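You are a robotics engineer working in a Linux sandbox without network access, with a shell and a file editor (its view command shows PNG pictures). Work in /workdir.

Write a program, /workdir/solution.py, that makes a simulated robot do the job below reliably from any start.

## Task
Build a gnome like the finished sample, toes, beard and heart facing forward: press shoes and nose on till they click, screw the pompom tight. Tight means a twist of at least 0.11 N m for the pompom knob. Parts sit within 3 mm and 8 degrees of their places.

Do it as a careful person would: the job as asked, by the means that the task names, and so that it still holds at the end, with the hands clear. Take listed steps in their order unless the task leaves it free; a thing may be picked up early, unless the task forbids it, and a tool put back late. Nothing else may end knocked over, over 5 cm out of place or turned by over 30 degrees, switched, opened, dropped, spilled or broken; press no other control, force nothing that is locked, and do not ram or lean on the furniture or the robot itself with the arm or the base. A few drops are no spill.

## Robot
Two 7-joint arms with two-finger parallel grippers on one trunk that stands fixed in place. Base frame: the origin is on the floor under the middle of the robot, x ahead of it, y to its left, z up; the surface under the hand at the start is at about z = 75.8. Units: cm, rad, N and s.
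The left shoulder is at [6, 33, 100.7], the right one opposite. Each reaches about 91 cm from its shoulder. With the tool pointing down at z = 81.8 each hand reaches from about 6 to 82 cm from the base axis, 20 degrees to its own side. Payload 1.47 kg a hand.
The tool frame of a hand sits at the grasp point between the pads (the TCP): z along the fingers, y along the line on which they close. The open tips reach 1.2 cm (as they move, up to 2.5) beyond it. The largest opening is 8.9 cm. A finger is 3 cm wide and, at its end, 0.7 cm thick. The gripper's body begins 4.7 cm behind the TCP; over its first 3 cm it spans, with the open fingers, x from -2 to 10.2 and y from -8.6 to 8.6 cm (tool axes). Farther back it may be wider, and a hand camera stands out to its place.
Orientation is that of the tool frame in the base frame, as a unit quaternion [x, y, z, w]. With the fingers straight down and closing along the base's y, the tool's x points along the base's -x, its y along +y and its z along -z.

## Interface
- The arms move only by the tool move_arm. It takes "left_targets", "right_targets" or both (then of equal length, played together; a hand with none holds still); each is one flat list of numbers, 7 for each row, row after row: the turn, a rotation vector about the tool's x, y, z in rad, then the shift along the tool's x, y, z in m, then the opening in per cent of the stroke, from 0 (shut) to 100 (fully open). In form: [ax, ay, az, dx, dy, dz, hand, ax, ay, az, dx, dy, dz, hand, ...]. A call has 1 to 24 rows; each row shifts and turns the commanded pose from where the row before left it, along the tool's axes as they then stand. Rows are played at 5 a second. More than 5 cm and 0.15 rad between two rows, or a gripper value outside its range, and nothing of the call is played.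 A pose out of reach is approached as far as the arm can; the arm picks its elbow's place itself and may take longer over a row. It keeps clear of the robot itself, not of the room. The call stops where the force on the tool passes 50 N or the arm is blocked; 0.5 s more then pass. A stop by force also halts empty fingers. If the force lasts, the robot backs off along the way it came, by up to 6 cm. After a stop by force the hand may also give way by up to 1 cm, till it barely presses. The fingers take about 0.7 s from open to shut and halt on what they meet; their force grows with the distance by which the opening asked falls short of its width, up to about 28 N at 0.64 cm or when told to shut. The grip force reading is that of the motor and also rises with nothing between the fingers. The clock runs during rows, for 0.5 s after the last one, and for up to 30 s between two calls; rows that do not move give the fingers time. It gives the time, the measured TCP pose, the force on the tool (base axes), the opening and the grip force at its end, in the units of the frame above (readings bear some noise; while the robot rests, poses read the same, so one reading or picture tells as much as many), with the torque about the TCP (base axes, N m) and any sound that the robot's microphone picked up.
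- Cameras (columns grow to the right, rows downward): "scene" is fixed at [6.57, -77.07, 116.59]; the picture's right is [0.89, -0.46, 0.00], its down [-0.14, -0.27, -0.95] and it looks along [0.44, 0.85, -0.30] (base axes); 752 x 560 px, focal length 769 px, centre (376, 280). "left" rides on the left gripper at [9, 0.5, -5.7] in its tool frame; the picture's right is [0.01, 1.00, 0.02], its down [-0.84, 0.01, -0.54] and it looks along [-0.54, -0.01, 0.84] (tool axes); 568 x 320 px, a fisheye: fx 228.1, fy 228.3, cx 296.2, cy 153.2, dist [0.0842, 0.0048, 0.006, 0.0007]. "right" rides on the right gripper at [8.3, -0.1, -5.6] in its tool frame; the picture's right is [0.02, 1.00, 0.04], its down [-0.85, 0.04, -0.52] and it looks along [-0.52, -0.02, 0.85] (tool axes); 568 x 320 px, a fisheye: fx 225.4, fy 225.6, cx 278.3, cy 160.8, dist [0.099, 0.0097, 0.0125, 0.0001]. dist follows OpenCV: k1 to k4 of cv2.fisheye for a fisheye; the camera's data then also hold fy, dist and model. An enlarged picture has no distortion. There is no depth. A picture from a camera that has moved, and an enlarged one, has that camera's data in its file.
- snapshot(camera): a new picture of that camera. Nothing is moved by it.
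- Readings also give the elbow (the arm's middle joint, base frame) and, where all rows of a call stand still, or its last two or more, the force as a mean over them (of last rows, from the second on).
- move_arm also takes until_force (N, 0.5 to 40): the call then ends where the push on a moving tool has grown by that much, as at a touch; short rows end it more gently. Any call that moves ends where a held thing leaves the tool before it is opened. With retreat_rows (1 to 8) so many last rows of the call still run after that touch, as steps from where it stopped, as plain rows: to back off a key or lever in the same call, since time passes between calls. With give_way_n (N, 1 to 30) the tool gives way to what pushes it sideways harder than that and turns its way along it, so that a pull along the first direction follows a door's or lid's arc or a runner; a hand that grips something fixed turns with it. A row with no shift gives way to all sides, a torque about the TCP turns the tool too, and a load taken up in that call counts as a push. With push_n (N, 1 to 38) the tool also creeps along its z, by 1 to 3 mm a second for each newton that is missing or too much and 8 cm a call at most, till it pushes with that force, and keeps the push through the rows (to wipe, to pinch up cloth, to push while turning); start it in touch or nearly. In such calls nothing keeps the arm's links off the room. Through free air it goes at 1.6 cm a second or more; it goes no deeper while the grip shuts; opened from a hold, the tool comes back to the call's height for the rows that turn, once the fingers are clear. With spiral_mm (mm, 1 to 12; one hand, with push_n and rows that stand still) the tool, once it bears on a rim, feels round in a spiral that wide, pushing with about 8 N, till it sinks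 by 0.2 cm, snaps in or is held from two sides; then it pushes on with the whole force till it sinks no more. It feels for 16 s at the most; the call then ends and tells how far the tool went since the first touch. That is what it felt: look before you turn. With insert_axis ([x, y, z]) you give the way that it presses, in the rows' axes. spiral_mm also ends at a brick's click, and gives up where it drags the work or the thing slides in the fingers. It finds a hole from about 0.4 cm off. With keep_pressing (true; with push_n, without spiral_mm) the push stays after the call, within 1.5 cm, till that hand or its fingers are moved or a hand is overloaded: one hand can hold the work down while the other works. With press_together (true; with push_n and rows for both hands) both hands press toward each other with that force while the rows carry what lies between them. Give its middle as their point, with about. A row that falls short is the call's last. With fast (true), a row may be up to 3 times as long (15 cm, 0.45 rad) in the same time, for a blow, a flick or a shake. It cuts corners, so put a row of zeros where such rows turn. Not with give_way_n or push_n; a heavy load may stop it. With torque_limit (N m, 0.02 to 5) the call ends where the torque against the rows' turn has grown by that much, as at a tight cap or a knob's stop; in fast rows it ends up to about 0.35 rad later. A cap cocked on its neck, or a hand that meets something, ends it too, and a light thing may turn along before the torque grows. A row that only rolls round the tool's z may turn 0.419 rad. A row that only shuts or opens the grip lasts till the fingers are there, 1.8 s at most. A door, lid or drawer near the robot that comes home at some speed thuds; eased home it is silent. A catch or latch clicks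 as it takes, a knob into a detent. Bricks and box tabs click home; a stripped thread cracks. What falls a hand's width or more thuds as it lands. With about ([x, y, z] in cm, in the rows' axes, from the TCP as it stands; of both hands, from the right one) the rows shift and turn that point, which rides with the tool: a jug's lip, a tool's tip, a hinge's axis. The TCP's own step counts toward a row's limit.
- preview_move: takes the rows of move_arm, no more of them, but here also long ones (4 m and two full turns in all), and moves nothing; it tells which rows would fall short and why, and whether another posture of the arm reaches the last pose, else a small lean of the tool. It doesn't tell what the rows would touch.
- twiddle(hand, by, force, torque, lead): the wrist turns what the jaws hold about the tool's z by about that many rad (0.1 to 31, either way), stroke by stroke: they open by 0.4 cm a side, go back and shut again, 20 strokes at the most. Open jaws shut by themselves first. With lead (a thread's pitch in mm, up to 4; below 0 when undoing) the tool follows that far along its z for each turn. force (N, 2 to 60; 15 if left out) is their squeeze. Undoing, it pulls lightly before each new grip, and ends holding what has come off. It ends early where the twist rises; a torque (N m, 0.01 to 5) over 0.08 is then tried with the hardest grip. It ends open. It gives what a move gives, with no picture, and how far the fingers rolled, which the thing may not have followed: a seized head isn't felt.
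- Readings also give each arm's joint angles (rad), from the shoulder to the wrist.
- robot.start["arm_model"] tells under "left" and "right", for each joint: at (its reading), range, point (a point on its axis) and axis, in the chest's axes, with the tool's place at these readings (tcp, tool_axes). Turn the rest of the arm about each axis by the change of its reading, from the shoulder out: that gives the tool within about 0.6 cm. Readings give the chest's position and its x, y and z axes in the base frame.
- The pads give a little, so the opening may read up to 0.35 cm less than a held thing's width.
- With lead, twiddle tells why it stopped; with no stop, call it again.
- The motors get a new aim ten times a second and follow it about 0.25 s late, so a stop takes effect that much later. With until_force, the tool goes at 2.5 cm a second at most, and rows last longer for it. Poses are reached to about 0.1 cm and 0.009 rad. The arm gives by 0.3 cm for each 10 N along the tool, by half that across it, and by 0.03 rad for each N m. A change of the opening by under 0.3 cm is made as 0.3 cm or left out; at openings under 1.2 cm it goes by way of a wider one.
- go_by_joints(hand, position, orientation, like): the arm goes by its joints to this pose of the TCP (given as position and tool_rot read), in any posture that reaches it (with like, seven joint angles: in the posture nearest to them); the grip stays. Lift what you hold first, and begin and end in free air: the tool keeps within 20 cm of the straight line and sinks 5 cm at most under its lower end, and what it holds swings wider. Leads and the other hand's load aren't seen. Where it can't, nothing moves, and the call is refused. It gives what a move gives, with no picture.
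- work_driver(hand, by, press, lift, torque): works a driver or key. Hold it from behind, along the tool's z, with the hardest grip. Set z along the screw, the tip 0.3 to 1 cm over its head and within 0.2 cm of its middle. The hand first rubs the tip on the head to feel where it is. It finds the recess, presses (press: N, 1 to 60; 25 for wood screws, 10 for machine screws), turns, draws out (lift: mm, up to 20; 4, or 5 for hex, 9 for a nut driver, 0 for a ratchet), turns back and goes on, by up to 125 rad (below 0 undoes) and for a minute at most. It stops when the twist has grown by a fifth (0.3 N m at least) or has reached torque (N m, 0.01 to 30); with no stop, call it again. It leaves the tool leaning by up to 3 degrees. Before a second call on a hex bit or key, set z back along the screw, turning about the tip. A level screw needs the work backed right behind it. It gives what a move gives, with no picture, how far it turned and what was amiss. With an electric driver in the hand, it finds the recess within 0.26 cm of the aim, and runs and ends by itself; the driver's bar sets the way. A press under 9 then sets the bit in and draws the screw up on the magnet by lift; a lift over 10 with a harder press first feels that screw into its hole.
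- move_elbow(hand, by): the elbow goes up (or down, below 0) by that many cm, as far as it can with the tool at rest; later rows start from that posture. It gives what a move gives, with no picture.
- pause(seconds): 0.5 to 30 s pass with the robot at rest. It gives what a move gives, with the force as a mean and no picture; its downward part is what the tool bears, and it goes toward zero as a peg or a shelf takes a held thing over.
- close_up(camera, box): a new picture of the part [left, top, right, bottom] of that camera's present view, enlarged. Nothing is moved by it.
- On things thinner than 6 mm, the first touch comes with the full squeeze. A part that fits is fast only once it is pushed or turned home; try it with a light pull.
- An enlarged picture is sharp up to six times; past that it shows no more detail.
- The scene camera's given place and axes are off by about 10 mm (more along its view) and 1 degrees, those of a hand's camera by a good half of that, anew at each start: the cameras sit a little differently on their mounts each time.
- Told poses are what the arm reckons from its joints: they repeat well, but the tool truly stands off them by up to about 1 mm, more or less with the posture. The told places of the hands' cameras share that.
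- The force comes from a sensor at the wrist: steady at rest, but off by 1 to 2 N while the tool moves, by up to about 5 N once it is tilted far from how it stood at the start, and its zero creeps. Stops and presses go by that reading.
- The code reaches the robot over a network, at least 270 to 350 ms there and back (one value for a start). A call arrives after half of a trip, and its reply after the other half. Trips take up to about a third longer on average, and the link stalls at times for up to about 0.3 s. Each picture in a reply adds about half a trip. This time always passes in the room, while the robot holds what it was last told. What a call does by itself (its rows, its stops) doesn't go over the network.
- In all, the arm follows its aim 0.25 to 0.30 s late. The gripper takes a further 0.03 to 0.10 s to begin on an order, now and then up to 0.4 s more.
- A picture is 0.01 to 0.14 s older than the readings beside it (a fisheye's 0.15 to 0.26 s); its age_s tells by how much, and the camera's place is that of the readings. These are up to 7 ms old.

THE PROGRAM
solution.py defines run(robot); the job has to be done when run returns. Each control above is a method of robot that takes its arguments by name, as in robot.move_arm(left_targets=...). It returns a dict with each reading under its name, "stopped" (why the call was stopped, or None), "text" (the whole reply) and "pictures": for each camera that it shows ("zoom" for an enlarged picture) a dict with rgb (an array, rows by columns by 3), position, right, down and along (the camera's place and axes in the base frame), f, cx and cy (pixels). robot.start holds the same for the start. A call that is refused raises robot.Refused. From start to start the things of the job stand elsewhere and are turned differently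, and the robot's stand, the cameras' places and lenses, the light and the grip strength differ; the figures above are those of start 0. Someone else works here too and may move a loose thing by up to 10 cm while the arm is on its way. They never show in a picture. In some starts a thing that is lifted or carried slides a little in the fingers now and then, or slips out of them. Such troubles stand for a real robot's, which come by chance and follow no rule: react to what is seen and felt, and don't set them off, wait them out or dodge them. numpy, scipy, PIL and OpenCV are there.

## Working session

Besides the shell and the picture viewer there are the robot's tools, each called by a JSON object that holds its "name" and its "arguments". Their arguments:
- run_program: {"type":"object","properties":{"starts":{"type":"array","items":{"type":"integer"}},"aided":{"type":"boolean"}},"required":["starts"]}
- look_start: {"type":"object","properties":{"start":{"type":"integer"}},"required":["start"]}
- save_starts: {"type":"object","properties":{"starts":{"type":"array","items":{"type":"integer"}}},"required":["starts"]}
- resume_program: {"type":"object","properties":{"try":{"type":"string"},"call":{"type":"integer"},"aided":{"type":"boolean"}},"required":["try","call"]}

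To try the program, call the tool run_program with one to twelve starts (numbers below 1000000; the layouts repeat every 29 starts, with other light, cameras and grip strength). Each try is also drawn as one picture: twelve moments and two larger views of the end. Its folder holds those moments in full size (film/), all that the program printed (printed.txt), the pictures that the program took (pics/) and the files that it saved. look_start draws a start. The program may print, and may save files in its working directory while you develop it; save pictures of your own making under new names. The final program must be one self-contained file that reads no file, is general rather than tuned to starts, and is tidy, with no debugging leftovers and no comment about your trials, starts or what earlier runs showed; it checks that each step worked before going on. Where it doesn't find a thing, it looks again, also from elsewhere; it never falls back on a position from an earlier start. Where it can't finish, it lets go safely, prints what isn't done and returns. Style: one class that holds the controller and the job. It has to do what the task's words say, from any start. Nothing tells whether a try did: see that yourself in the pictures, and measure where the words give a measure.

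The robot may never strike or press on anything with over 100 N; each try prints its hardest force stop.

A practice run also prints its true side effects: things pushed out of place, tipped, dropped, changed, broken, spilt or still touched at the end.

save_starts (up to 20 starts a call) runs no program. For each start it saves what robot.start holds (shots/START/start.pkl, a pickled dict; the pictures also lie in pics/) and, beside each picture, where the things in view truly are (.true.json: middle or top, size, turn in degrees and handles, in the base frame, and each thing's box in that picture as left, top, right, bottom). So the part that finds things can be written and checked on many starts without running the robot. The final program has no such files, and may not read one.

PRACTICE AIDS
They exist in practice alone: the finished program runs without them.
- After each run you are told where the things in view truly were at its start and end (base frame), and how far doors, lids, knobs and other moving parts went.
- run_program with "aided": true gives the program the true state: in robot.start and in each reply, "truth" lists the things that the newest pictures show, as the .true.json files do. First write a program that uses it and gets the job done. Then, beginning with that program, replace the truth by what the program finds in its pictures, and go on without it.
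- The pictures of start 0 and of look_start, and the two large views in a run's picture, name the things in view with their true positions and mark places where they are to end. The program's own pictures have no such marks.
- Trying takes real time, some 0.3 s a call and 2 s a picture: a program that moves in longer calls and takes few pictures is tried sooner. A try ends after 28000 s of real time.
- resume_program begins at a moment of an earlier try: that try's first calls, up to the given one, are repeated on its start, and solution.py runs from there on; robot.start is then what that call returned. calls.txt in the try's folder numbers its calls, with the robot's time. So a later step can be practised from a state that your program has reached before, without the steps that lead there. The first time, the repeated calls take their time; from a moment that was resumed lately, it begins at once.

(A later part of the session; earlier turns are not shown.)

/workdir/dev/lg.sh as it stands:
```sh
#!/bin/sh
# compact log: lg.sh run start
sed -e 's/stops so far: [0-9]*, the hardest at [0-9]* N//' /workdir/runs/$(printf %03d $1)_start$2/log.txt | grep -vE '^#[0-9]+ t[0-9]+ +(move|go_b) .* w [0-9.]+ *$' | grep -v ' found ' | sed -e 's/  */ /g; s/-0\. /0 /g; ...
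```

{"name": "run_program", "arguments": {"starts": [414,418,411,412,423,424,425,426,427,428], "aided": true}}

```text
start 414: the program ran to its end; ended at 1622 s after 976 calls; force stops 0; side effects: none; picture: runs/039_start414/film.png
truly, at the start (base frame, cm): log slice base middle [64.4, -5.0, 85.8], turned -117.0 degrees; gnome body middle [59.0, -25.7, 78.4], turned 103.0 degrees; gnome beard middle [72.7, 15.3, 81.0], turned -109.0 degrees; gnome hat middle [50.5, -30.7, 79.5], turned 90.0 degrees; heart pick middle [60.6, 14.6, 75.7], turned -176.0 degrees; gnome shoe middle [53.4, -23.3, 76.1], turned -55.0 degrees; gnome shoe middle [52.4, -10.4, 76.1], turned 14.0 degrees; gnome nose middle [56.3, -39.9, 76.1], turned 59.0 degrees; pompom knob middle [57.6, -16.5, 76.5], turned -40.0 degrees; sample sign middle [64.2, 26.6, 77.1], turned -78.0 degrees; drying stand middle [72.4, 12.9, 79.2], turned -101.0 degrees; finished sample gnome middle [75.9, 32.9, 86.6], turned -104.0 degrees
truly, at the end (base frame, cm): log slice base middle [64.3, -4.9, 85.8], turned -118.0 degrees; gnome body middle [64.4, -4.9, 80.6], turned 60.0 degrees; gnome beard middle [63.9, -4.7, 83.0], turned -117.0 degrees; gnome hat middle [64.4, -5.0, 90.9], turned 164.0 degrees; heart pick middle [61.0, -9.4, 81.6], turned 61.0 degrees; gnome shoe middle [60.7, -0.7, 78.3], turned -119.0 degrees; gnome shoe middle [58.9, -4.3, 78.3], turned -117.0 degrees; gnome nose middle [60.8, -3.1, 85.4], turned -117.0 degrees; pompom knob middle [64.5, -4.9, 96.6], turned -53.0 degrees
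truly, parts that move: heat tool switch slides from 0 (shut) to 13 (open) mm: -0 at the start, -0 to -0 on the way, -0 at the end
shoe1: missed the shoe
the gnome is built

start 418: the program ran to its end; ended at 966 s after 552 calls; force stops 0; side effects: gnome nose on the floor; gnome beard is still touched; picture: runs/039_start418/film.png
truly, at the start (base frame, cm): log slice base middle [56.0, -4.2, 86.2], turned 98.0 degrees; gnome body middle [54.3, -33.4, 78.8], turned 150.0 degrees; gnome beard middle [52.1, 18.4, 81.4], turned -64.0 degrees; gnome hat middle [64.7, -39.0, 79.9], turned -8.0 degrees; heart pick middle [43.7, 14.8, 76.1], turned -5.0 degrees; gnome shoe middle [40.9, 0.7, 76.6], turned 13.0 degrees; gnome shoe middle [58.7, -18.3, 76.6], turned -95.0 degrees; gnome nose middle [37.8, 11.0, 76.5], turned -102.0 degrees; pompom knob middle [52.8, -15.7, 76.9], turned -30.0 degrees; finished sample gnome middle [47.3, 32.5, 87.0], turned -74.0 degrees; drying stand middle [53.3, 16.2, 79.6], turned -64.0 degrees; sample sign middle [37.1, 27.8, 77.5], turned -58.0 degrees; pliers middle [63.4, 21.9, 76.6], turned 103.0 degrees; hot glue stick middle [71.2, 11.6, 76.3], turned 111.0 degrees; round pin dish middle [71.6, 30.1, 76.6], turned 149.0 degrees; small wooden heart middle [68.6, -4.3, 76.4], turned 49.0 degrees
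truly, at the end (base frame, cm): log slice base middle [56.0, -4.2, 86.2], turned 99.0 degrees; gnome body middle [55.9, -4.4, 81.0], turned -141.0 degrees; gnome beard middle [57.0, -29.6, 83.3], turned 60.0 degrees; gnome hat middle [64.7, -39.0, 79.9], turned -8.0 degrees; heart pick middle [43.7, 14.8, 76.1], turned -5.0 degrees; gnome shoe middle [60.8, -1.5, 78.8], turned 98.0 degrees; gnome shoe middle [61.4, -5.5, 78.8], turned 98.0 degrees; gnome nose middle [-15.3, -192.4, 0.5], turned -75.0 degrees; pompom knob middle [52.8, -15.7, 76.9], turned -30.0 degrees; loose rose head middle [73.2, -22.8, 77.7], turned -70.0 degrees; loose rose head middle [73.2, -12.2, 77.7], turned -96.0 degrees; loose rose head middle [80.9, -34.7, 77.7], turned -167.0 degrees; small wooden heart middle [68.6, -4.3, 76.4], turned 49.0 degrees; spare floral wire middle [74.7, -47.7, 75.9]; small wooden heart middle [79.2, -5.2, 76.4], turned 151.0 degrees; teal burlap roll middle [93.5, -38.4, 83.3], turned 103.0 degrees
truly, parts that move: heat tool switch slides from 0 (shut) to 13 (open) mm: -0 at the start, -0 to -0 on the way, -0 at the end
nose: the nose is not where it was
on the floor

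start 411: the program ran to its end; ended at 1421 s after 834 calls; force stops 0; side effects: none; picture: runs/039_start411/film.png
truly, at the start (base frame, cm): log slice base middle [53.3, -4.3, 87.0], turned -84.0 degrees; gnome body middle [43.0, -11.4, 79.5], turned 174.0 degrees; gnome beard middle [54.2, 24.1, 82.2], turned -75.0 degrees; gnome hat middle [52.3, -27.5, 80.7], turned -158.0 degrees; heart pick middle [42.6, 15.1, 76.8], turned 131.0 degrees; gnome shoe middle [58.6, 11.5, 77.3], turned -76.0 degrees; gnome shoe middle [42.6, -29.3, 77.3], turned -14.0 degrees; gnome nose middle [46.6, -39.8, 77.3], turned -179.0 degrees; pompom knob middle [40.7, 1.5, 77.6], turned -161.0 degrees; drying stand middle [54.7, 21.7, 80.3], turned -82.0 degrees; sample sign middle [39.5, 30.6, 78.2], turned -84.0 degrees; finished sample gnome middle [50.5, 38.2, 87.8], turned -93.0 degrees; hot glue stick middle [68.2, 12.1, 77.1], turned 94.0 degrees; pliers middle [65.3, 26.6, 77.3], turned 108.0 degrees; small wooden heart middle [68.2, -2.2, 77.1], turned 55.0 degrees; hot glue stick middle [71.3, 3.6, 77.1], turned 72.0 degrees
truly, at the end (base frame, cm): log slice base middle [53.3, -4.2, 87.0], turned -83.0 degrees; gnome body middle [53.5, -4.1, 81.7], turned -16.0 degrees; gnome beard middle [52.8, -4.1, 84.2], turned -83.0 degrees; gnome hat middle [53.4, -4.1, 92.0], turned -43.0 degrees; heart pick middle [52.9, -9.7, 82.8], turned 94.0 degrees; gnome shoe middle [48.5, -6.8, 79.5], turned -83.0 degrees; gnome shoe middle [48.0, -2.8, 79.5], turned -83.0 degrees; gnome nose middle [49.4, -4.5, 86.5], turned 97.0 degrees; pompom knob middle [53.4, -4.1, 97.8], turned 180.0 degrees; finished sample gnome middle [50.5, 38.2, 87.8],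 turned -93.0 degrees; sample sign middle [39.5, 30.6, 78.2], turned -84.0 degrees; heat tool switch middle [52.8, 58.4, 81.8], slid to -0.0 (shut 0.0, open 1.3); craft heat tool middle [50.8, 56.2, 78.9], turned -133.0 degrees
truly, parts that move: heat tool switch slides from 0 (shut) to 13 (open) mm: -0 at the start, -0 to -0 on the way, -0 at the end
the gnome is built

start 412: the program ran to its end; ended at 1581 s after 949 calls; force stops 0; side effects: none; picture: runs/039_start412/film.png
truly, at the start (base frame, cm): log slice base middle [44.8, -19.9, 87.3], turned -78.0 degrees; gnome body middle [47.8, -40.6, 79.9], turned -143.0 degrees; gnome beard middle [48.8, 8.5, 82.5], turned -109.0 degrees; gnome hat middle [32.3, -32.7, 81.0], turned 60.0 degrees; heart pick middle [48.0, -6.2, 77.2], turned -121.0 degrees; gnome shoe middle [39.5, 8.3, 77.6], turned 63.0 degrees; gnome shoe middle [32.5, -46.0, 77.6], turned -29.0 degrees; gnome nose middle [34.8, 3.5, 77.6], turned 62.0 degrees; pompom knob middle [33.4, -26.9, 77.9], turned 85.0 degrees; drying stand middle [48.0, 6.2, 80.7], turned -109.0 degrees; loose rose head middle [59.3, -38.1, 78.8], turned -124.0 degrees; loose rose head middle [62.4, -49.5, 78.8], turned -124.0 degrees; finished sample gnome middle [51.5, 22.1, 88.1], turned -81.0 degrees; pliers middle [60.8, 7.3, 77.6], turned 78.0 degrees; loose rose head middle [66.2, -32.0, 78.8], turned -102.0 degrees; small wooden heart middle [65.8, -15.2, 77.5], turned 51.0 degrees
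truly, at the end (base frame, cm): log slice base middle [45.3, -20.1, 87.3], turned -74.0 degrees; gnome body middle [45.5, -20.0, 82.1], turned -113.0 degrees; gnome beard middle [44.9, -20.2, 84.5], turned -76.0 degrees; gnome hat middle [45.4, -20.0, 92.4], turned -3.0 degrees; heart pick middle [46.0, -25.5, 83.1], turned -79.0 degrees; gnome shoe middle [40.9, -23.4, 79.8], turned -74.0 degrees; gnome shoe middle [39.8, -19.5, 79.8], turned -74.0 degrees; gnome nose middle [41.5, -21.0, 86.9], turned -76.0 degrees; pompom knob middle [45.4, -20.0, 98.1], turned 42.0 degrees; heat tool switch middle [51.2, 53.7, 82.1], slid to -0.0 (shut 0.0, open 1.3); sample sign middle [38.4, 27.1, 78.6], turned -97.0 degrees; craft heat tool middle [53.3, 51.6, 79.3], turned -45.0 degrees; finished sample gnome middle [51.5, 22.1, 88.1], turned -81.0 degrees
truly, parts that move: heat tool switch slides from 0 (shut) to 13 (open) mm: -0 at the start, -0 to -0 on the way, -0 at the end
the gnome is built

start 423: the program ran to its end; ended at 1626 s after 979 calls; force stops 0; side effects: none; picture: runs/039_start423/film.png
truly, at the start (base frame, cm): log slice base middle [53.6, -6.9, 87.2], turned -111.0 degrees; gnome body middle [43.5, -33.3, 79.8], turned -77.0 degrees; gnome beard middle [55.0, 11.6, 82.4], turned -93.0 degrees; gnome hat middle [57.3, -17.9, 80.9], turned -49.0 degrees; heart pick middle [42.3, 6.4, 77.1], turned -15.0 degrees; gnome shoe middle [41.0, -14.9, 77.5], turned 129.0 degrees; gnome shoe middle [35.5, -24.0, 77.5], turned 19.0 degrees; gnome nose middle [43.1, -18.6, 77.5], turned -25.0 degrees; pompom knob middle [46.4, 20.5, 77.8], turned -8.0 degrees; sample sign middle [43.0, 29.7, 78.5], turned -89.0 degrees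; finished sample gnome middle [58.6, 32.9, 88.0], turned -84.0 degrees; drying stand middle [55.0, 9.1, 80.6], turned -93.0 degrees; loose rose head middle [65.6, -26.2, 78.7], turned -118.0 degrees; loose rose head middle [67.8, -18.0, 78.7], turned -68.0 degrees; small wooden heart middle [65.7, -9.2, 77.4], turned 60.0 degrees; loose rose head middle [66.9, -36.6, 78.7], turned 42.0 degrees
truly, at the end (base frame, cm): log slice base middle [53.9, -7.0, 87.2], turned -99.0 degrees; gnome body middle [54.0, -7.0, 82.0], turned -176.0 degrees; gnome beard middle [53.5, -6.9, 84.4], turned -99.0 degrees; gnome hat middle [54.1, -7.0, 92.3], turned -5.0 degrees; heart pick middle [52.2, -12.5, 83.0], turned 82.0 degrees; gnome shoe middle [49.2, -4.1, 79.7], turned -100.0 degrees; gnome shoe middle [48.5, -8.1, 79.7], turned -100.0 degrees; gnome nose middle [50.1, -6.3, 86.8], turned -99.0 degrees; pompom knob middle [54.0, -7.0, 98.0], turned -35.0 degrees; sample sign middle [43.0, 29.7, 78.5], turned -89.0 degrees; spare floral wire middle [52.2, -51.3, 76.7]; finished sample gnome middle [58.6, 32.9, 88.0], turned -84.0 degrees
truly, parts that move: heat tool switch slides from 0 (shut) to 13 (open) mm: 0 at the start, 0 to 0 on the way, 0 at the end
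hat: missed the hat
the gnome is built

start 424: the program ran to its end; ended at 1667 s after 979 calls; force stops 0; side effects: none; picture: runs/039_start424/film.png
truly, at the start (base frame, cm): log slice base middle [37.9, -10.2, 86.0], turned -82.0 degrees; gnome body middle [30.3, -22.7, 78.5], turned 90.0 degrees; gnome beard middle [41.0, 17.7, 81.2], turned -63.0 degrees; gnome hat middle [41.2, -22.6, 79.7], turned -103.0 degrees; heart pick middle [41.1, 1.9, 75.8], turned 90.0 degrees; gnome shoe middle [28.8, 4.8, 76.3], turned -22.0 degrees; gnome shoe middle [26.8, -7.2, 76.3], turned 134.0 degrees; gnome nose middle [40.3, -47.7, 76.3], turned -174.0 degrees; pompom knob middle [29.2, -37.7, 76.6], turned -167.0 degrees; drying stand middle [41.9, 15.4, 79.3], turned -71.0 degrees; finished sample gnome middle [43.0, 31.7, 86.8], turned -95.0 degrees; sample sign middle [32.7, 22.6, 77.2], turned -137.0 degrees; hot glue stick middle [56.7, 3.6, 76.1], turned 88.0 degrees; pliers middle [60.2, 14.6, 76.3], turned 107.0 degrees; loose rose head middle [53.0, -30.0, 77.4], turned -99.0 degrees; loose rose head middle [58.2, -39.1, 77.4], turned 172.0 degrees
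truly, at the end (base frame, cm): log slice base middle [37.8, -10.5, 86.0], turned -79.0 degrees; gnome body middle [38.0, -10.4, 80.7], turned -64.0 degrees; gnome beard middle [37.4, -10.4, 83.2], turned -80.0 degrees; gnome hat middle [37.9, -10.3, 91.0], turned -77.0 degrees; heart pick middle [38.3, -16.1, 81.8], turned -82.0 degrees; gnome shoe middle [32.4, -9.4, 78.5], turned -79.0 degrees; gnome shoe middle [33.2, -13.3, 78.5], turned -78.0 degrees; gnome nose middle [34.0, -11.0, 85.5], turned 100.0 degrees; pompom knob middle [38.0, -10.3, 96.8], turned -128.0 degrees; finished sample gnome middle [43.0, 31.7, 86.8], turned -95.0 degrees; heat tool switch middle [46.7, 59.9, 80.8], slid to 0.0 (shut 0.0, open 1.3); craft heat tool middle [46.8, 56.9, 77.9], turned -87.0 degrees; sample sign middle [32.7, 22.6, 77.2], turned -137.0 degrees; spare floral wire middle [47.9, -53.3, 75.7]; loose rose head middle [53.0, -30.0, 77.4], turned -99.0 degrees; loose rose head middle [58.2, -39.1, 77.4], turned 172.0 degrees
truly, parts that move: heat tool switch slides from 0 (shut) to 13 (open) mm: 0 at the start, 0 to 0 on the way, 0 at the end
the gnome is built

start 425: the program ran to its end; ended at 1620 s after 1032 calls; force stops 0; side effects: none; picture: runs/039_start425/film.png
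truly, at the start (base frame, cm): log slice base middle [40.2, -8.3, 86.3], turned -152.0 degrees; gnome body middle [45.5, -41.3, 78.9], turned -177.0 degrees; gnome beard middle [44.1, 12.3, 81.5], turned -97.0 degrees; gnome hat middle [35.8, -30.5, 80.0], turned -170.0 degrees; heart pick middle [25.2, 16.0, 76.2], turned 132.0 degrees; gnome shoe middle [30.7, 3.8, 76.6], turned 132.0 degrees; gnome shoe middle [36.0, 11.5, 76.6], turned -122.0 degrees; gnome nose middle [31.6, -19.8, 76.6], turned -50.0 degrees; pompom knob middle [44.1, -26.3, 76.9], turned 29.0 degrees; small wooden heart middle [55.5, -6.4, 76.5], turned 88.0 degrees; loose rose head middle [60.2, -18.6, 77.8], turned -58.0 degrees; loose rose head middle [58.3, -29.2, 77.8], turned -107.0 degrees; finished sample gnome middle [42.8, 31.1, 87.1], turned -76.0 degrees; small wooden heart middle [65.6, -6.0, 76.5], turned 98.0 degrees; hot glue stick middle [63.2, -0.5, 76.4], turned 127.0 degrees; drying stand middle [44.4, 9.8, 79.7], turned -83.0 degrees
truly, at the end (base frame, cm): log slice base middle [40.4, -8.3, 86.3], turned -150.0 degrees; gnome body middle [40.6, -8.3, 81.1], turned 82.0 degrees; gnome beard middle [40.3, -7.8, 83.5], turned -150.0 degrees; gnome hat middle [35.8, -30.5, 80.0], turned -170.0 degrees; heart pick middle [34.9, -2.4, 76.2], turned -50.0 degrees; gnome shoe middle [36.2, -4.8, 78.8], turned -151.0 degrees; gnome shoe middle [39.7, -2.8, 78.8], turned -153.0 degrees; gnome nose middle [38.5, -4.7, 85.9], turned 30.0 degrees; pompom knob middle [44.1, -26.3, 76.9], turned 29.0 degrees; finished sample gnome middle [42.8, 31.1, 87.1], turned -76.0 degrees; heat tool switch middle [46.1, 54.4, 81.1], slid to -0.0 (shut 0.0, open 1.3); sample sign middle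 [30.1, 30.7, 77.6], turned -116.0 degrees; craft heat tool middle [47.7, 51.9, 78.3], turned -57.0 degrees; silicone finger cap middle [53.8, 57.8, 77.4], turned 99.0 degrees; spare floral wire middle [55.6, -50.2, 76.0]
truly, parts that move: heat tool switch slides from 0 (shut) to 13 (open) mm: -0 at the start, -0 to -0 on the way, -0 at the end
heart: the heart is not where it was
heart: no hand can move the heart
heart: no hand can move the heart
heart: no hand can move the heart
heart: no hand can move the heart
too many surveys

start 426: the program ran to its end; ended at 1366 s after 827 calls; force stops 0; side effects: none; picture: runs/039_start426/film.png
truly, at the start (base frame, cm): log slice base middle [48.9, 6.8, 86.9], turned 0.0 degrees; gnome body middle [48.0, -17.6, 79.5], turned -62.0 degrees; gnome beard middle [46.3, 32.4, 82.2], turned -63.0 degrees; gnome hat middle [49.6, -7.7, 80.6], turned 115.0 degrees; heart pick middle [34.0, 30.5, 76.8], turned -76.0 degrees; gnome shoe middle [37.0, 2.1, 77.3], turned 103.0 degrees; gnome shoe middle [36.6, 6.2, 77.3], turned -85.0 degrees; gnome nose middle [38.4, 13.2, 77.2], turned -156.0 degrees; pompom knob middle [36.2, 19.4, 77.6], turned 97.0 degrees; finished sample gnome middle [40.5, 45.8, 87.7], turned -61.0 degrees; heat tool switch middle [37.4, 67.0, 81.7], slid to -0.0 (shut 0.0, open 1.3); craft heat tool middle [36.2, 64.3, 78.9], turned -112.0 degrees; sample sign middle [27.1, 39.2, 78.2], turned -76.0 degrees; drying stand middle [46.9, 30.0, 80.3], turned -78.0 degrees; loose rose head middle [67.8, -9.3, 78.4], turned -126.0 degrees; pliers middle [55.4, 35.0, 77.3], turned 108.0 degrees
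truly, at the end (base frame, cm): log slice base middle [49.0, 6.8, 86.9], turned 1.0 degrees; gnome body middle [48.9, 6.9, 81.7], turned 166.0 degrees; gnome beard middle [48.9, 6.3, 84.2], turned 1.0 degrees; gnome hat middle [48.9, 6.9, 92.0], turned 99.0 degrees; heart pick middle [54.4, 5.8, 82.8], turned -3.0 degrees; gnome shoe middle [50.9, 1.7, 79.5], turned 1.0 degrees; gnome shoe middle [46.9, 1.7, 79.5], turned 2.0 degrees; gnome nose middle [49.0, 2.8, 86.5], turned -179.0 degrees; pompom knob middle [48.9, 6.9, 97.8], turned 67.0 degrees; finished sample gnome middle [40.5, 45.8, 87.7], turned -61.0 degrees; sample sign middle [27.1, 39.2, 78.2], turned -76.0 degrees; heat tool switch middle [37.4, 67.0, 81.7], slid to -0.0 (shut 0.0, open 1.3); craft heat tool middle [36.2, 64.3, 78.9], turned -112.0 degrees; drying stand middle [46.7, 30.2, 80.3], turned -77.0 degrees; pliers middle [55.4, 35.0, 77.3], turned 108.0 degrees
truly, parts that move: heat tool switch slides from 0 (shut) to 13 (open) mm: -0 at the start, -0 to -0 on the way, -0 at the end
the gnome is built

start 427: the program ran to its end; ended at 1897 s after 1231 calls; force stops 0; side effects: none; picture: runs/039_start427/film.png
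truly, at the start (base frame, cm): log slice base middle [43.8, -9.0, 86.6], turned 113.0 degrees; gnome body middle [27.5, -14.1, 79.2], turned -43.0 degrees; gnome beard middle [43.9, 21.7, 81.9], turned -66.0 degrees; gnome hat middle [45.2, -33.4, 80.3], turned -141.0 degrees; heart pick middle [39.6, 6.6, 76.5], turned -117.0 degrees; gnome shoe middle [38.5, -28.3, 77.0], turned -135.0 degrees; gnome shoe middle [33.2, -6.5, 77.0], turned 67.0 degrees; gnome nose middle [35.5, -23.5, 76.9], turned -31.0 degrees; pompom knob middle [29.4, 9.3, 77.3], turned 79.0 degrees; finished sample gnome middle [40.7, 35.2, 87.4], turned -79.0 degrees; drying stand middle [45.0, 19.5, 80.0], turned -66.0 degrees; sample sign middle [30.2, 27.1, 77.9], turned -56.0 degrees; loose rose head middle [57.1, -24.2, 78.1], turned -92.0 degrees; loose rose head middle [58.2, -14.8, 78.1], turned -71.0 degrees; pliers middle [58.4, 27.8, 77.0], turned 121.0 degrees; small wooden heart middle [59.1, -3.9, 76.8], turned 23.0 degrees
truly, at the end (base frame, cm): log slice base middle [43.9, -8.9, 86.6], turned 113.0 degrees; gnome body middle [43.8, -9.0, 81.4], turned -3.0 degrees; gnome beard middle [44.4, -8.8, 83.9], turned 113.0 degrees; gnome hat middle [43.8, -9.0, 91.7], turned 161.0 degrees; heart pick middle [42.7, -3.3, 82.5], turned 117.0 degrees; gnome shoe middle [49.4, -8.8, 79.2], turned 113.0 degrees; gnome shoe middle [47.8, -5.1, 79.2], turned 113.0 degrees; gnome nose middle [47.6, -7.4, 86.2], turned -67.0 degrees; pompom knob middle [43.8, -9.0, 97.5], turned 41.0 degrees; finished sample gnome middle [40.7, 35.2, 87.4], turned -79.0 degrees; sample sign middle [30.2, 27.1, 77.9], turned -56.0 degrees; heat tool switch middle [41.9, 63.4, 81.4], slid to 0.0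 (shut 0.0, open 1.3); craft heat tool middle [40.1, 60.9, 78.6], turned -126.0 degrees; spare floral wire middle [54.2, -47.9, 76.2]
truly, parts that move: heat tool switch slides from 0 (shut) to 13 (open) mm: 0 at the start, 0 to 0 on the way, 0 at the end
shoe2: the hat is not where it was
heart: the heart does not go on
the gnome is built

start 428: the program ran to its end; ended at 1487 s after 888 calls; force stops 0; side effects: none; picture: runs/039_start428/film.png
truly, at the start (base frame, cm): log slice base middle [62.7, -1.2, 87.3], turned -111.0 degrees; gnome body middle [46.9, -31.6, 79.9], turned 35.0 degrees; gnome beard middle [67.4, 25.8, 82.6], turned -95.0 degrees; gnome hat middle [65.4, -28.7, 81.0], turned 146.0 degrees; heart pick middle [60.4, 14.1, 77.2], turned -119.0 degrees; gnome shoe middle [57.9, -14.2, 77.7], turned 144.0 degrees; gnome shoe middle [56.2, -28.9, 77.7], turned 154.0 degrees; gnome nose middle [57.4, 31.2, 77.6], turned -6.0 degrees; pompom knob middle [52.8, 3.9, 78.0], turned 4.0 degrees; drying stand middle [67.3, 23.3, 80.7], turned -95.0 degrees; sample sign middle [58.8, 42.2, 78.6], turned -87.0 degrees; finished sample gnome middle [71.2, 41.6, 88.1], turned -85.0 degrees
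truly, at the end (base frame, cm): log slice base middle [62.6, -1.3, 87.3], turned -110.0 degrees; gnome body middle [62.6, -1.3, 82.1], turned -28.0 degrees; gnome beard middle [62.1, -1.2, 84.6], turned -110.0 degrees; gnome hat middle [62.7, -1.3, 92.4], turned -130.0 degrees; heart pick middle [60.0, -6.5, 83.2], turned 70.0 degrees; gnome shoe middle [57.1, -1.4, 79.9], turned -111.0 degrees; gnome shoe middle [58.5, 2.4, 79.9], turned -110.0 degrees; gnome nose middle [58.8, 0.0, 86.9], turned 70.0 degrees; pompom knob middle [62.7, -1.3, 98.2], turned -98.0 degrees; sample sign middle [58.8, 42.2, 78.6], turned -87.0 degrees
truly, parts that move: heat tool switch slides from 0 (shut) to 13 (open) mm: 0 at the start, 0 to 0 on the way, 0 at the end
the gnome is built
```

```bash
cd /workdir/dev && ./lg.sh 39 418 | tail -45
```

```text
#315 t538 fit32 body base [55.81 -4.38 77.83] -50.9 d [0 -0.04 0] [0 0 -0.] sup 0.87 len 59 err [-0.1 0 0.1]
#315 t538 fit33 shoe1 base [60.1 -1.64 77.81] 7.1 d [0.03 0.02 0] [0 0 -0.8] sup 0.84 len 28 err [-0.1 0 0.1] -1
#315 t538 fit34 shoe2 base [60.7 -5.6 77.81] 8.1 d [0.01 0.01 -0.01] [0 0 -0.6] sup 0.90 len 28 err [0 0 0.1] 0
#315 t538 == nose
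#325 t574 fit35 beard None [52.61 18.59 82.33] -154.5 d [-0.08 0.19 -0.03] [0 -0.1 -0.4] sup 0.88 len 58 err [0 0 0.1] -1
#329 t584 grip r [51.88 18.21 85.32] F [-0.2, -0.3, 0.5] tw -0.01 w 5.6 G 27.5 tilt -28
#330 t584 fit36 beard right [52.62 18.58 82.34] -154.6 d [0 0.02 0.01] [0.1 0 -0.1] sup 0.97 len 19 err [0 -0.1 0] 0
#332 t588 fit37 base None [55.64 -4.25 75.35] 9.0 d [-0.18 0.15 -0.28] [0 -0.1 0] sup 0.91 len 24 err [-0.4 0 -0.1] 0
#333 t588 fit38 hat None [64.64 -39.01 75.63] 0.0 d [0 0 -0.] [0 0 0.] sup 0.00 len 0 err [-0.1 0 0.1]
#337 t596 fit39 beard right [52.64 -27.76 82.99] 89.8 d [-0.13 0 -0.04] [0.2 0.2 -0.1] sup 0.84 len 19 err [0 0 0.] -0
#344 t607 feed 0.20:-0 0.40:0 0.53:0 0.73:-0 0.89:2 0.89:5 h -6.64
#352 t619 fit40 nose None [37.71 11.13 75.57] 150.0 d [-0.09 -0.05 0] [0 0 -0.] sup 1.00 len 14 err [-0.1 0.1 0.1]
#359 t631 grip l [37.62 11.15 78.34] F [0.7, 0.2, -0.2] tw -0.00 w 2.12 G 28.1 tilt -0
#360 t631 fit41 nose left [37.71 11.08 75.55] 149.4 d [-0.02 0.04 -0.02] [0 0 -0.6] sup 0.98 len 5 err [-0.1 0.1 0]
#362 t635 fit42 base None [55.92 -4.38 75.62] 9.0 d [0.08 -0.03 0] [0 0 0.] sup 0.91 len 7 err [-0.1 -0.1 0.1] 0
#363 t635 fit43 hat None [64.64 -39.01 75.63] 0.0 d [0 0 -0.] [0 0 0.] sup 0.00 len 0 err [-0.1 0 0.1]
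#368 t644 fit44 nose left [52.62 -25.31 86.85] -89.6 d [-0.02 -0.02 -0.07] [-0.1 0 0.4] sup 0.98 len 5 err [0 0 -0.]
#373 t650 fit45 beard right [52.56 -27.82 77.95] 89.8 d [0.06 0.14 -0.02] [0 -1.2 -0.1] sup 0.80 len 105 err [0 0.1 0] -0
#377 t655 fit46 nose left [52.5 -27.16 82.98] -89.2 d [0.01 -0.01 0.08] [0 0.1 0.2] sup 1.00 len 8 err [0 0 -0.]
#377 t655 fit47 beard right [52.59 -27.85 77.97] 89.8 d [0 -0.03 0.03] [0 0 0.] sup 0.80 len 17 err [0 0 0.] -0
#383 t663 feed 0.20:-0 0.41:-0 0.65:-0 0.81:-0 0.95:-0 h 0.27
#390 t671 feed 0.11:2 0.12:5 0.14:7 0.20:8 0.22:12 0.33:11 0.40:13 h -0.01
#398 t682 fit48 nose beard [52.59 -28.13 81.58] -89.0 d [0.21 -0.01 0.14] [0 0 -0.] sup 0.99 len 14 err [0 0.1 0]
#414 t702 feed 0.32:0 0.54:1 0.58:5 0.63:8 0.65:11 0.72:12 0.75:15 0.86:17 0.95:19 1.06:21 1.15:22
#416 t706 -- push lean 0
#421 t711 fit49 nose beard [52.57 -29. 81.7] -88.9 d [1.15 0.02 -0.07] [0 0 -0.] sup 1.00 len 13 err [0 0.1 0]
#421 t711 !! the nose is not where it was
#428 t728 -- set down beard
#432 t734 fit50 beard right [52.26 18.42 101.51] -154.7 d [0.41 -0.13 0.12] [-0.2 -14.6 -0.1] sup 0.94 len 21 err [0 0 0.] 0
#446 t756 feed 0.27:-0 0.48:0 0.74:0 0.96:0 1.21:0 1.49:0 1.69:0 1.83:2 1.84:5 h -1.96
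#489 t828 tour left edge 63 table 75.62
#527 t887 tour right edge 68 table 75.62
#527 t887 fit51 base None [55.76 -4.28 75.31] 9.5 d [-0.06 0.1 -0.32] [0.2 0.2 0.4] sup 0.76 len 353 err [-0.2 -0.1 -0.2] 0
#527 t887 fit52 sample None [47.18 32.94 75.62] -163.9 d [-0.01 -0.01 0.02] [-0.1 0 0] sup 0.91 len 201 err [-0.1 0.4 0.1] 0
#527 t887 fit53 hat None [64.65 -39.01 75.64] 0.0 d [0.02 0.01 0] [-0.1 -0.1 0] sup 0.96 len 175 err [-0.1 0 0.1]
#527 t887 fit54 beard None [52.37 18.6 82.36] -154.5 d [0.1 -0.15 0.04] [-0.1 -0.1 0.1] sup 0.80 len 191 err [-0.1 0.1 0.1] 1
#527 t887 fit55 heart None [43.98 20.82 76.27] 123.6 d [-0.14 0.01 -0.03] [0.1 0.7 -0.5] sup 0.95 len 110 err [-0.2 0.1 0.1] -141
#527 t887 fit56 pompom None [52.7 -15.67 75.67] 0.0 d [0.01 0.02 0.05] [0 0 0.] sup 1.00 len 47 err [-0.1 0 0.2]
#527 t887 fit57 nose beard [49.5 17.24 83.84] 99.1 d [0.06 0.01 0.08] [0 0 -0.] sup 0.84 len 32 err [-0.2 0.1 0]
#527 t887 == nose
#539 t936 fit58 beard None [52.47 18.57 82.25] -154.5 d [-0.07 0.07 -0.11] [0 0 -0.] sup 0.88 len 79 err [0 0 0.] 0
#543 t945 grip l [52.45 18.57 85.02] F [0.5, 0.5, 0.1] tw -0.00 w 5.6 G 27.5 tilt -0
#544 t945 fit59 beard left [52.5 18.58 82.28] -154.4 d [-0.04 0.01 0.03] [-0.3 0.1 0.2] sup 0.82 len 40 err [0 0.1 -0.1] 1
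#546 t955 go_b l [45.37 -1.79 102.11] F [0.6, 0.3, -0.6] tw -0.01 w 5.6 heard: thud, thud, thud, thud
#552 t965 end
```

```bash
cd /workdir/dev && ./lg.sh 39 425 | awk '/== heart/{f=1} f' | cut -c1-170 | head -50; cat geo.py
```

```text
#633 t967 == heart
#643 t996 fit88 heart None [20.8 12.07 76.14] -142.4 d [-0.1 0.05 -0.1] [0.1 0.4 0] sup 1.00 len 30 err [0 0 -0.] 176
#650 t1007 grip r [25.99 16.71 78.45] F [-0.5, -2.1, 5.3] tw -0.01 w 0.6 G 26.8 tilt -35
#651 t1007 fit89 heart right [20.8 12.06 76.16] -149.1 d [0.02 0.01 -0.01] [-0.1 -0.1 0] sup 0.98 len 10 err [0.1 0 0] 170
#653 t1011 fit90 base None [40.39 -8.43 75.52] 119.6 d [0 0 0.] [0 0 -0.] sup 0.00 len 0 err [0.2 0 -0.1] 1
#654 t1011 fit91 hat None [35.81 -30.46 75.61] 0.0 d [0 0 0.] [0 0 0.] sup 0.00 len 0 err [0 0 0.]
#660 t1026 fit92 heart right [34.77 -10.07 82.84] -60.0 d [-0.25 0 0.66] [0.3 -1.7 0.5] sup 0.91 len 9 err [-0.3 0.6 0.6] -176
#665 t1033 fit93 base None [40.42 -8.49 75.59] 119.5 d [-0.07 0 0.07] [-0.1 0 -0.1] sup 0.83 len 120 err [0.2 -0.1 0] 1
#667 t1038 -- watcher
#672 t1044 fit94 heart right [35.15 -10.44 78.12] -63.9 d [0.14 0.05 -0.48] [-0.2 3.6 -3.4] sup 0.93 len 14 err [0 0.1 0.1] -180
#672 t1044 shift [-0.21 0.42 0.57]
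#676 t1044 fit95 heart right [34.91 -10.09 78.69] -62.8 d [-0.28 0.02 0.08] [-0.5 3.3 -2.3] sup 0.75 len 38 err [-0.2 0.5 0.6] -179
#677 t1053 move r [36.26 -12.49 84.7] F [-0.7, -1.7, -0.1] tw 0.01 w 0.6 stopped in row 1 (right hand): the force on the tool changed by as much as was asked; the command
#678 t1054 move r [36.31 -12.52 84.69] F [-0.8, -1.6, 0.3] tw -0.01 w 0.6 stopped in row 1 (right hand): the force on the tool changed by as much as was asked; the comman
#683 t1060 feed 0.07:4 h 1.81
#688 t1061 fit96 heart right [34.87 -10.36 78.43] -67.2 d [-0.17 -0.02 0.4] [-0.2 1.6 -7.] sup 0.75 len 35 err [-0.3 0.5 0.7] -178
#689 t1068 move r [36.34 -12.63 84.37] F [-2.1, -2.5, 4.1] tw -0.06 w 0.6 stopped in row 2 (right hand): the force on the tool changed by as much as was asked; the comman
#690 t1070 move r [36.32 -12.57 84.36] F [-1.3, -2.1, 3.5] tw -0.03 w 0.6 stopped in row 1 (right hand): the force on the tool changed by as much as was asked; the comman
#691 t1071 move r [36.49 -12.52 84.35] F [-0.7, -1.7, 0.6] tw 0.00 w 0.6 stopped in row 1 (right hand): the force on the tool changed by as much as was asked; the command
#700 t1082 feed 0.36:-5 0.36:-2 0.71:-5 0.72:-1 1.05:-5 h 0.99
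#702 t1082 fit97 heart right [35.15 -10.24 78.43] -66.2 d [-0.14 -0.09 1.23] [-1.6 1.8 -5.7] sup 0.70 len 24 err [-0.2 0.5 0.7] -179
#719 t1104 feed 0.02:5 0.18:6 0.46:3 0.73:1 0.78:4 0.99:2 1.22:3 1.44:2 1.55:2 1.82:2 1.96:2 2.18:2 2.30:2 2.48:2 2.69:3 2.70:9 h -0.49
#727 t1116 inspect
#743 t1143 fit98 base None [40.56 -8.19 75.58] 120.5 d [0.16 -0.24 0.01] [-0.4 -0.2 1.] sup 0.70 len 240 err [0.1 0 0] 1
#743 t1143 fit99 body base [40.56 -8.2 77.76] 75.6 d [0.01 -0.01 -0.02] [0 0 -0.] sup 0.87 len 23 err [0 0.1 0]
#743 t1143 fit100 beard base [40.53 -8.22 84.38] 120.3 d [0.02 -0.02 -0.01] [0.1 -0.2 0.4] sup 0.89 len 90 err [0 0.1 0] 0
#743 t1143 fit101 nose beard [39. -5.57 85.86] -127.7 d [0.04 0.04 0] [0 0 -0.] sup 0.92 len 14 err [0 0 -0.]
#743 t1143 fit102 heart base [37.41 -9.78 75.32] -59.5 d [0.79 2.08 -0.89] [1.9 -3.5 0] sup 0.24 len 26 err [2.1 -7.2 5.1] 80
#743 t1143 !! the heart is not where it was
#779 t1210 tour left edge 52 table 75.56
#815 t1262 tour right edge 52 table 75.56
#815 t1262 fit103 base None [40.57 -8.22 75.54] 120.3 d [-0.03 0.01 -0.04] [-0.2 0 -0.2] sup 0.72 len 377 err [0.1 0.1 0] 0
#815 t1262 fit104 sample None [42.85 31.51 75.64] -166.2 d [-0.03 -0.01 0] [0 0.1 0] sup 0.91 len 180 err [0 0.4 0] -0
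#815 t1262 fit105 hat None [35.81 -30.45 75.58] 0.0 d [-0.01 0.01 -0.04] [0 0 0.] sup 0.98 len 167 err [0 0 -0.]
#815 t1262 fit106 heart base [35.1 -10.2 76.26] -58.4 d [-0.03 -0.12 0.08] [1.7 0.3 1.2] sup 0.08 len 61 err [0.1 -7.9 6.] 82
#815 t1262 fit107 pompom None [44.11 -26.24 75.55] 0.0 d [0 0.01 0] [0 0 0.] sup 0.99 len 47 err [0 0.1 0]
#815 t1262 fit108 heart base [34.02 -10.18 76.26] 141.7 d [0.59 1.04 0.09] [8.6 -2. 21.6] sup 0.18 len 57 err [-0.1 -7.4 5.9] -78
#815 t1262 == heart
#815 t1262 !! no hand can move the heart
#851 t1343 tour left edge 52 table 75.56
#887 t1396 tour right edge 52 table 75.56
#887 t1396 fit109 base None [40.55 -8.21 75.55] 120.3 d [0.02 0.01 0.01] [-0.2 0 -0.1] sup 0.86 len 326 err [0.1 0.1 0] 0
#887 t1396 fit110 sample None [42.86 31.52 75.63] -166.3 d [-0.01 0 -0.01] [0 0.1 -0.1] sup 0.91 len 180 err [0 0.4 0] -0
#887 t1396 fit111 hat None [35.79 -30.46 75.57] 0.0 d [-0.02 -0.01 -0.01] [-0.1 0 0] sup 0.97 len 168 err [0 0 -0.]
#887 t1396 fit112 heart None [30.34 -6.08 76.24] 155.8 d [0.01 0.02 0] [0 0.2 0.5] sup 0.95 len 124 err [0 0.2 0] -64
#887 t1396 fit113 pompom None [44.11 -26.25 75.56] 0.0 d [-0.01 -0.01 0.01] [0 0 0.] sup 0.99 len 47 err [0 0.1 0.1]
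#887 t1396 == heart
#887 t1396 !! no hand can move the heart
#924 t1455 tour left edge 52 table 75.56
#960 t1507 tour right edge 52 table 75.56
FULL = 8.88
TABLE = 75.8
MAT = 0.3
NOWHERE = np.eye(4)
ROUGH_HAND = np.array([(0, 0, -1, 3.5), (0, 4, -6, 4.5), (0, -4, -6, 4.5), (0, 0, -12, 6), (9, 0, -8, 2.5), (0, 3.5, -1, 3), (0, -3.5, -1, 3)])

def box_balls(box):
    """Balls (x, y, z, radius) that fill a rounded box."""
    radius = box[6] + min(box[3:6].min(), 0.5)
    spans = [np.linspace(-half, half, 1 + int(np.ceil(2 * half / max(1.2 * radius, 0.6) - 1e-6))) for half in box[3:6] + box[6] - radius]
    centres = np.stack(np.meshgrid(*spans), -1).reshape(-1, 3) + box[:3]
    return np.c_[centres, np.full(len(centres), radius)]

@lru_cache
def hand_balls(opening):
    """The hand as balls in the tool frame: its body, and its fingers."""
    filled = [box_balls(box) for box in hand_boxes(opening)]
    return np.vstack([filled[k] for k in (0, 1, 2, 3, 4, 5, 9, 13)]), np.vstack([filled[k] for k in (6, 7, 8, 10, 11, 12)])

def place_balls(tools, balls):
    centres = balls[:, :3] @ tools[:, :3, :3].transpose(0, 2, 1) + tools[:, None, :3, 3]
    return np.concatenate([centres, np.broadcast_to(balls[:, 3:], centres.shape[:2] + (1,))], 2)

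def room(balls, tree, floor=-np.inf):
    """The least gap from each set of balls to the tree's points and to the floor."""
    gap = np.minimum(tree.query(balls[..., :3], distance_upper_bound=11)[0], balls[..., 2] - floor)
    return (gap - balls[..., 3]).min(-1, initial=9)

def thinned(points, spacing):
    return points[np.unique(np.floor(points / spacing), axis=0, return_index=True)[1]]

def skin(pieces):
    """Points all over the surface of the pieces."""
    triangles = np.vstack([piece.points[ConvexHull(piece.points).simplices] for piece in pieces])
    shares = np.array([(a, b, 8 - a - b) for a in range(9) for b in range(9 - a)]) / 8
    return thinned((shares @ triangles).reshape(-1, 3), 0.4)

SLICE = turned((7.2, 0), (7.2, 2.15))
BULK = {"heart": [block((0, 0, 9.9), np.array((0.7, 0.25, 1.3)))], "base": [SLICE], "sample": [SLICE, turned((6.5, 2.2), (4, 11.5))]}
SKINS = {name: skin(shape + BULK.get(name, [])) for name, shape in SHAPES.items()}

MIDDLES = {name: (points.min(0) + points.max(0)) / 2 for name, points in SKINS.items()}

def lying_poses(name, balance, headings):
    """The poses in which the part, balanced at that point, can come to rest after tipping toward these headings."""
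    planes = ConvexHull(np.vstack([piece.points for piece in SHAPES[name]]) - balance).equations
    downs = np.array([pointing(heading, tilt)[:, 2] for tilt in (0, 180, *range(45, 180, 15)) for heading in headings])
    for _ in range(3):
        faces = planes[(downs @ (planes[:, :3] / -planes[:, 3:]).T).argmax(1)]
        downs = faces[:, :3]
    poses = []
    for *down, depth in faces:
        if all(pose[2, :3] @ down > -0.98 for pose in poses):
            rotation = turn([0, np.arccos(np.clip(-down[2], -1, 1)), 0]) @ turn([0, 0, -np.arctan2(down[1], down[0])])
            poses.append(frame(-depth * UP - rotation @ balance, rotation))
    return poses

LYING = {"shoe": lying_poses("shoe", (0.5, 0, 0.85), (90, 270)), "beard": lying_poses("beard", (0.6, 0, 0.8), range(0, 360, 30)),
         "nose": lying_poses("nose", (0, 0, 0.9), [0]), "pompom": lying_poses("pompom", (0, 0, 1.3), [0]),
         "body": lying_poses("body", (0, 0, 3.3), [0]), "hat": lying_poses("hat", (0, 0, 3.1), [0]), "heart": [frame((0, 0, 0.6), ALONG_X)]}

Grasp = namedtuple("Grasp", "tool width cost")

def pinch(width, height, lowest, heading, tilt, cost=0.0, ahead=0.0, at=np.eye(4)):
    """A grasp across a part's z axis at that height, with the fingertips no lower than `lowest`."""
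    sin, cos = abs(np.sin(rad(tilt))), np.cos(rad(tilt))
    depth = (height - lowest - (1.5 - ahead * np.sign(tilt)) * sin + 0.45 * (sin + cos - 1)) / cos
    rotation = pointing(heading, tilt)
    return Grasp(at @ frame(height * UP - rotation @ [ahead, 0, fingertip(width) - depth], rotation), width, cost)

def stick_grasp(tilt):
    """The corners of the fingers on the heart's stick, so that it can be stood up."""
    rotation = pointing(180, tilt)
    corner = rotation @ [-1.05, 0, fingertip(0.6) - 0.45]
    return Grasp(frame([0, 0, 6.6] - corner, rotation), 0.6, abs(tilt - 45) / 60)

def rolling_grasps(width, centre, depth, headings):
    """Grasps from all round closing lines through that point, which lies that deep between the pads."""
    return [Grasp(frame(centre, pointing(heading, tilt)) @ frame((ahead, 0, depth - fingertip(width))), width, abs(ahead) / 3)
            for heading, tilt, ahead in product(headings, range(0, 360, 12), (-0.9, 0, 0.9))]

def level_grasps(name, pose):
    """Grasps from above with a level closing line, in whatever pose the part lies."""
    points, grasps = carry(pose, np.vstack([piece.points for piece in SHAPES[name][:2]])), []
    for heading in range(0, 360, 15):
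        across = points @ yawed(heading)[:, 1]
        near, far = (points[np.abs(across - end) < 0.04].mean(0) for end in (across.min(), across.max()))
        askew = np.arccos(min(unit(far - near) @ yawed(heading)[:, 1], 1))
        grasps += [Grasp(inverse(pose) @ tool, width, cost + 0.5 + 5 * askew)
                   for tool, width, cost in rolling_grasps(round(5 * np.ptp(across)) / 5, (near + far) / 2, 0.5, [heading]) if tool[2, 2] < -0.6 and width < 7]
    return grasps

GRASPS = {
    "shoe": [pinch(2.5, 1.1, 0.3, 180 + off, tilt, abs(tilt - 5) / 40, 0.005 * tilt - 0.1) for off in (-7, 7) for tilt in (0, 7, 14, 21)]
            + [pinch(2.5, 1.1, 0.3, off, tilt, 0.5 + abs(tilt) / 40, 0.1) for off in (-7, 7) for tilt in (0, -7, -14)],
    "nose": [pinch(2.2, 0.9, 0.3, 0, tilt, abs(tilt) / 25, 0.03 * tilt) for tilt in (0, 12, -12, 24, -24)],
    "pompom": [pinch(3.0, 1.3, 0.4, 0, 0)],
    "body": [pinch(5.6, 3.9, 2.3, 0, tilt, abs(tilt - 42) / 50, -0.3) for tilt in (38, 42, 46, 50)],
    "hat": [pinch(4.2, 4.8, 4.2, 0, tilt, abs(tilt) / 20) for tilt in (0, 10, -10)],
    "beard": [pinch(5.6, 1.7, 0.6, back + off, tilt, abs(tilt - 42) / 50 + abs(off) / 100, -0.3)
              for back in (0, 180) for off in (0, 15, -15, 30, -30) for tilt in (38, 42, 46)],
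    "heart": [stick_grasp(tilt) for tilt in (45, 35, 55)],
}
LAYING_GRASPS = [pinch(5.6, 1.5, 0.55, heading, tilt, abs(tilt) / 100) for heading, tilt in ((0, -28), (0, -44), (180, 0), (180, 14), (180, 28))]
ROD_GRASPS = [pinch(0.8, 18.5, 17.5, heading, tilt, abs(tilt) / 50, 0.02 * tilt) for heading in range(0, 360, 30) for tilt in (15, -15, 35, -35)]
TURNING_GRASPS = [Grasp(frame((4.0, 0, 1.4), pointing(180, tilt)) @ frame((0.95 - tilt / 130, 0, 0.45 - fingertip(2.2))), 2.2, abs(tilt - 45) / 60)
                  for tilt in (20, 32, 45, 60)]
SHIFTING_GRASPS = {
    "shoe": [pinch(2.5, 1.1, 0.3, heading, tilt, abs(tilt) / 50, 0.02 * tilt) for heading, tilt in ((0, 14), (0, 28), (180, -14), (180, -28))]
            + [pinch(3.8, 1.1, 0.35, heading, tilt, 0.8 + abs(tilt) / 50, 0.03 * tilt, frame((0.65, 0, 0)))
               for heading in (90, 270) for tilt in (0, 12, -12, 24, -24)],
    "pompom": [pinch(3.0, 1.3, 0.4, 0, tilt, abs(tilt) / 50, 0.025 * tilt) for tilt in (15, -15, 30, -30)],
    "hat": [pinch(4.2, 4.8, 3.9, 0, tilt, abs(tilt) / 20, 0.025 * tilt) for tilt in (25, -25)],
    "body": [pinch(5.6, 4.9, 3.6, 0, tilt, abs(tilt) / 50) for tilt in (0, 20, -20)],
    "beard": [pinch(5.6, 1.5, 0.55, heading, tilt, abs(tilt) / 50) for heading in (0, 180) for tilt in (0, 12, -12, 24, -24)],
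    "heart": [pinch(0.6, 0.6, 0.25, heading, 0, 0.3, at=frame((0.6, 0, along), ALONG_X.T)) for heading in (0, 180) for along in (6.5, 4.5)],
}
ROLLING_GRASPS = {
    "shoe": rolling_grasps(3.8, (0.65, 0, 0.7), 0.5, (90, 270)),
    "nose": rolling_grasps(2.2, (0, 0, 0.9), 0.5, [0]),
    "pompom": rolling_grasps(3.0, (0, 0, 1.3), 0.6, [0]),
    "body": rolling_grasps(5.6, (0, 0, 3.3), 1.2, [0]),
    "hat": rolling_grasps(5.8, (0, 0, 1.1), 0.8, [0]),
    "beard": rolling_grasps(5.6, (0, 0, 1.6), 0.8, [back + off for back in (0, 180) for off in (0, 20, -20, 40, -40)]),
}
STEADYING_GRASPS = [pinch(0.0, 2.8, 2.8, heading, tilt, abs(abs(tilt) - 30) / 50, 1.2 * np.sign(tilt), frame((5.4, 0, 0)))
                    for heading in range(0, 360, 45) for tilt in (30, -30, -45) if tilt * np.cos(rad(heading)) < 1]

def kind(name):
    return name.rstrip("12")

def alike(name, pose):
    """The poses in which the part looks the same."""
    count = SYMMETRY[kind(name)]
    return np.array([pose @ frame(rotation=yawed(360 * k / count)) for k in range(count)])

def penalty(margin, enough):
    return np.where(margin > 0, np.maximum(1 - margin / enough, 0) ** 2, np.inf)

def raised(height, axis=UP):
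    """The way along the axis by that much."""
    return lambda tools: shifted(tools, height * axis)

def backed(length, rise=0):
    """The way back along the fingers, and up."""
    return lambda tools: shifted(tools, rise * UP) @ frame((0, 0, -length))
```

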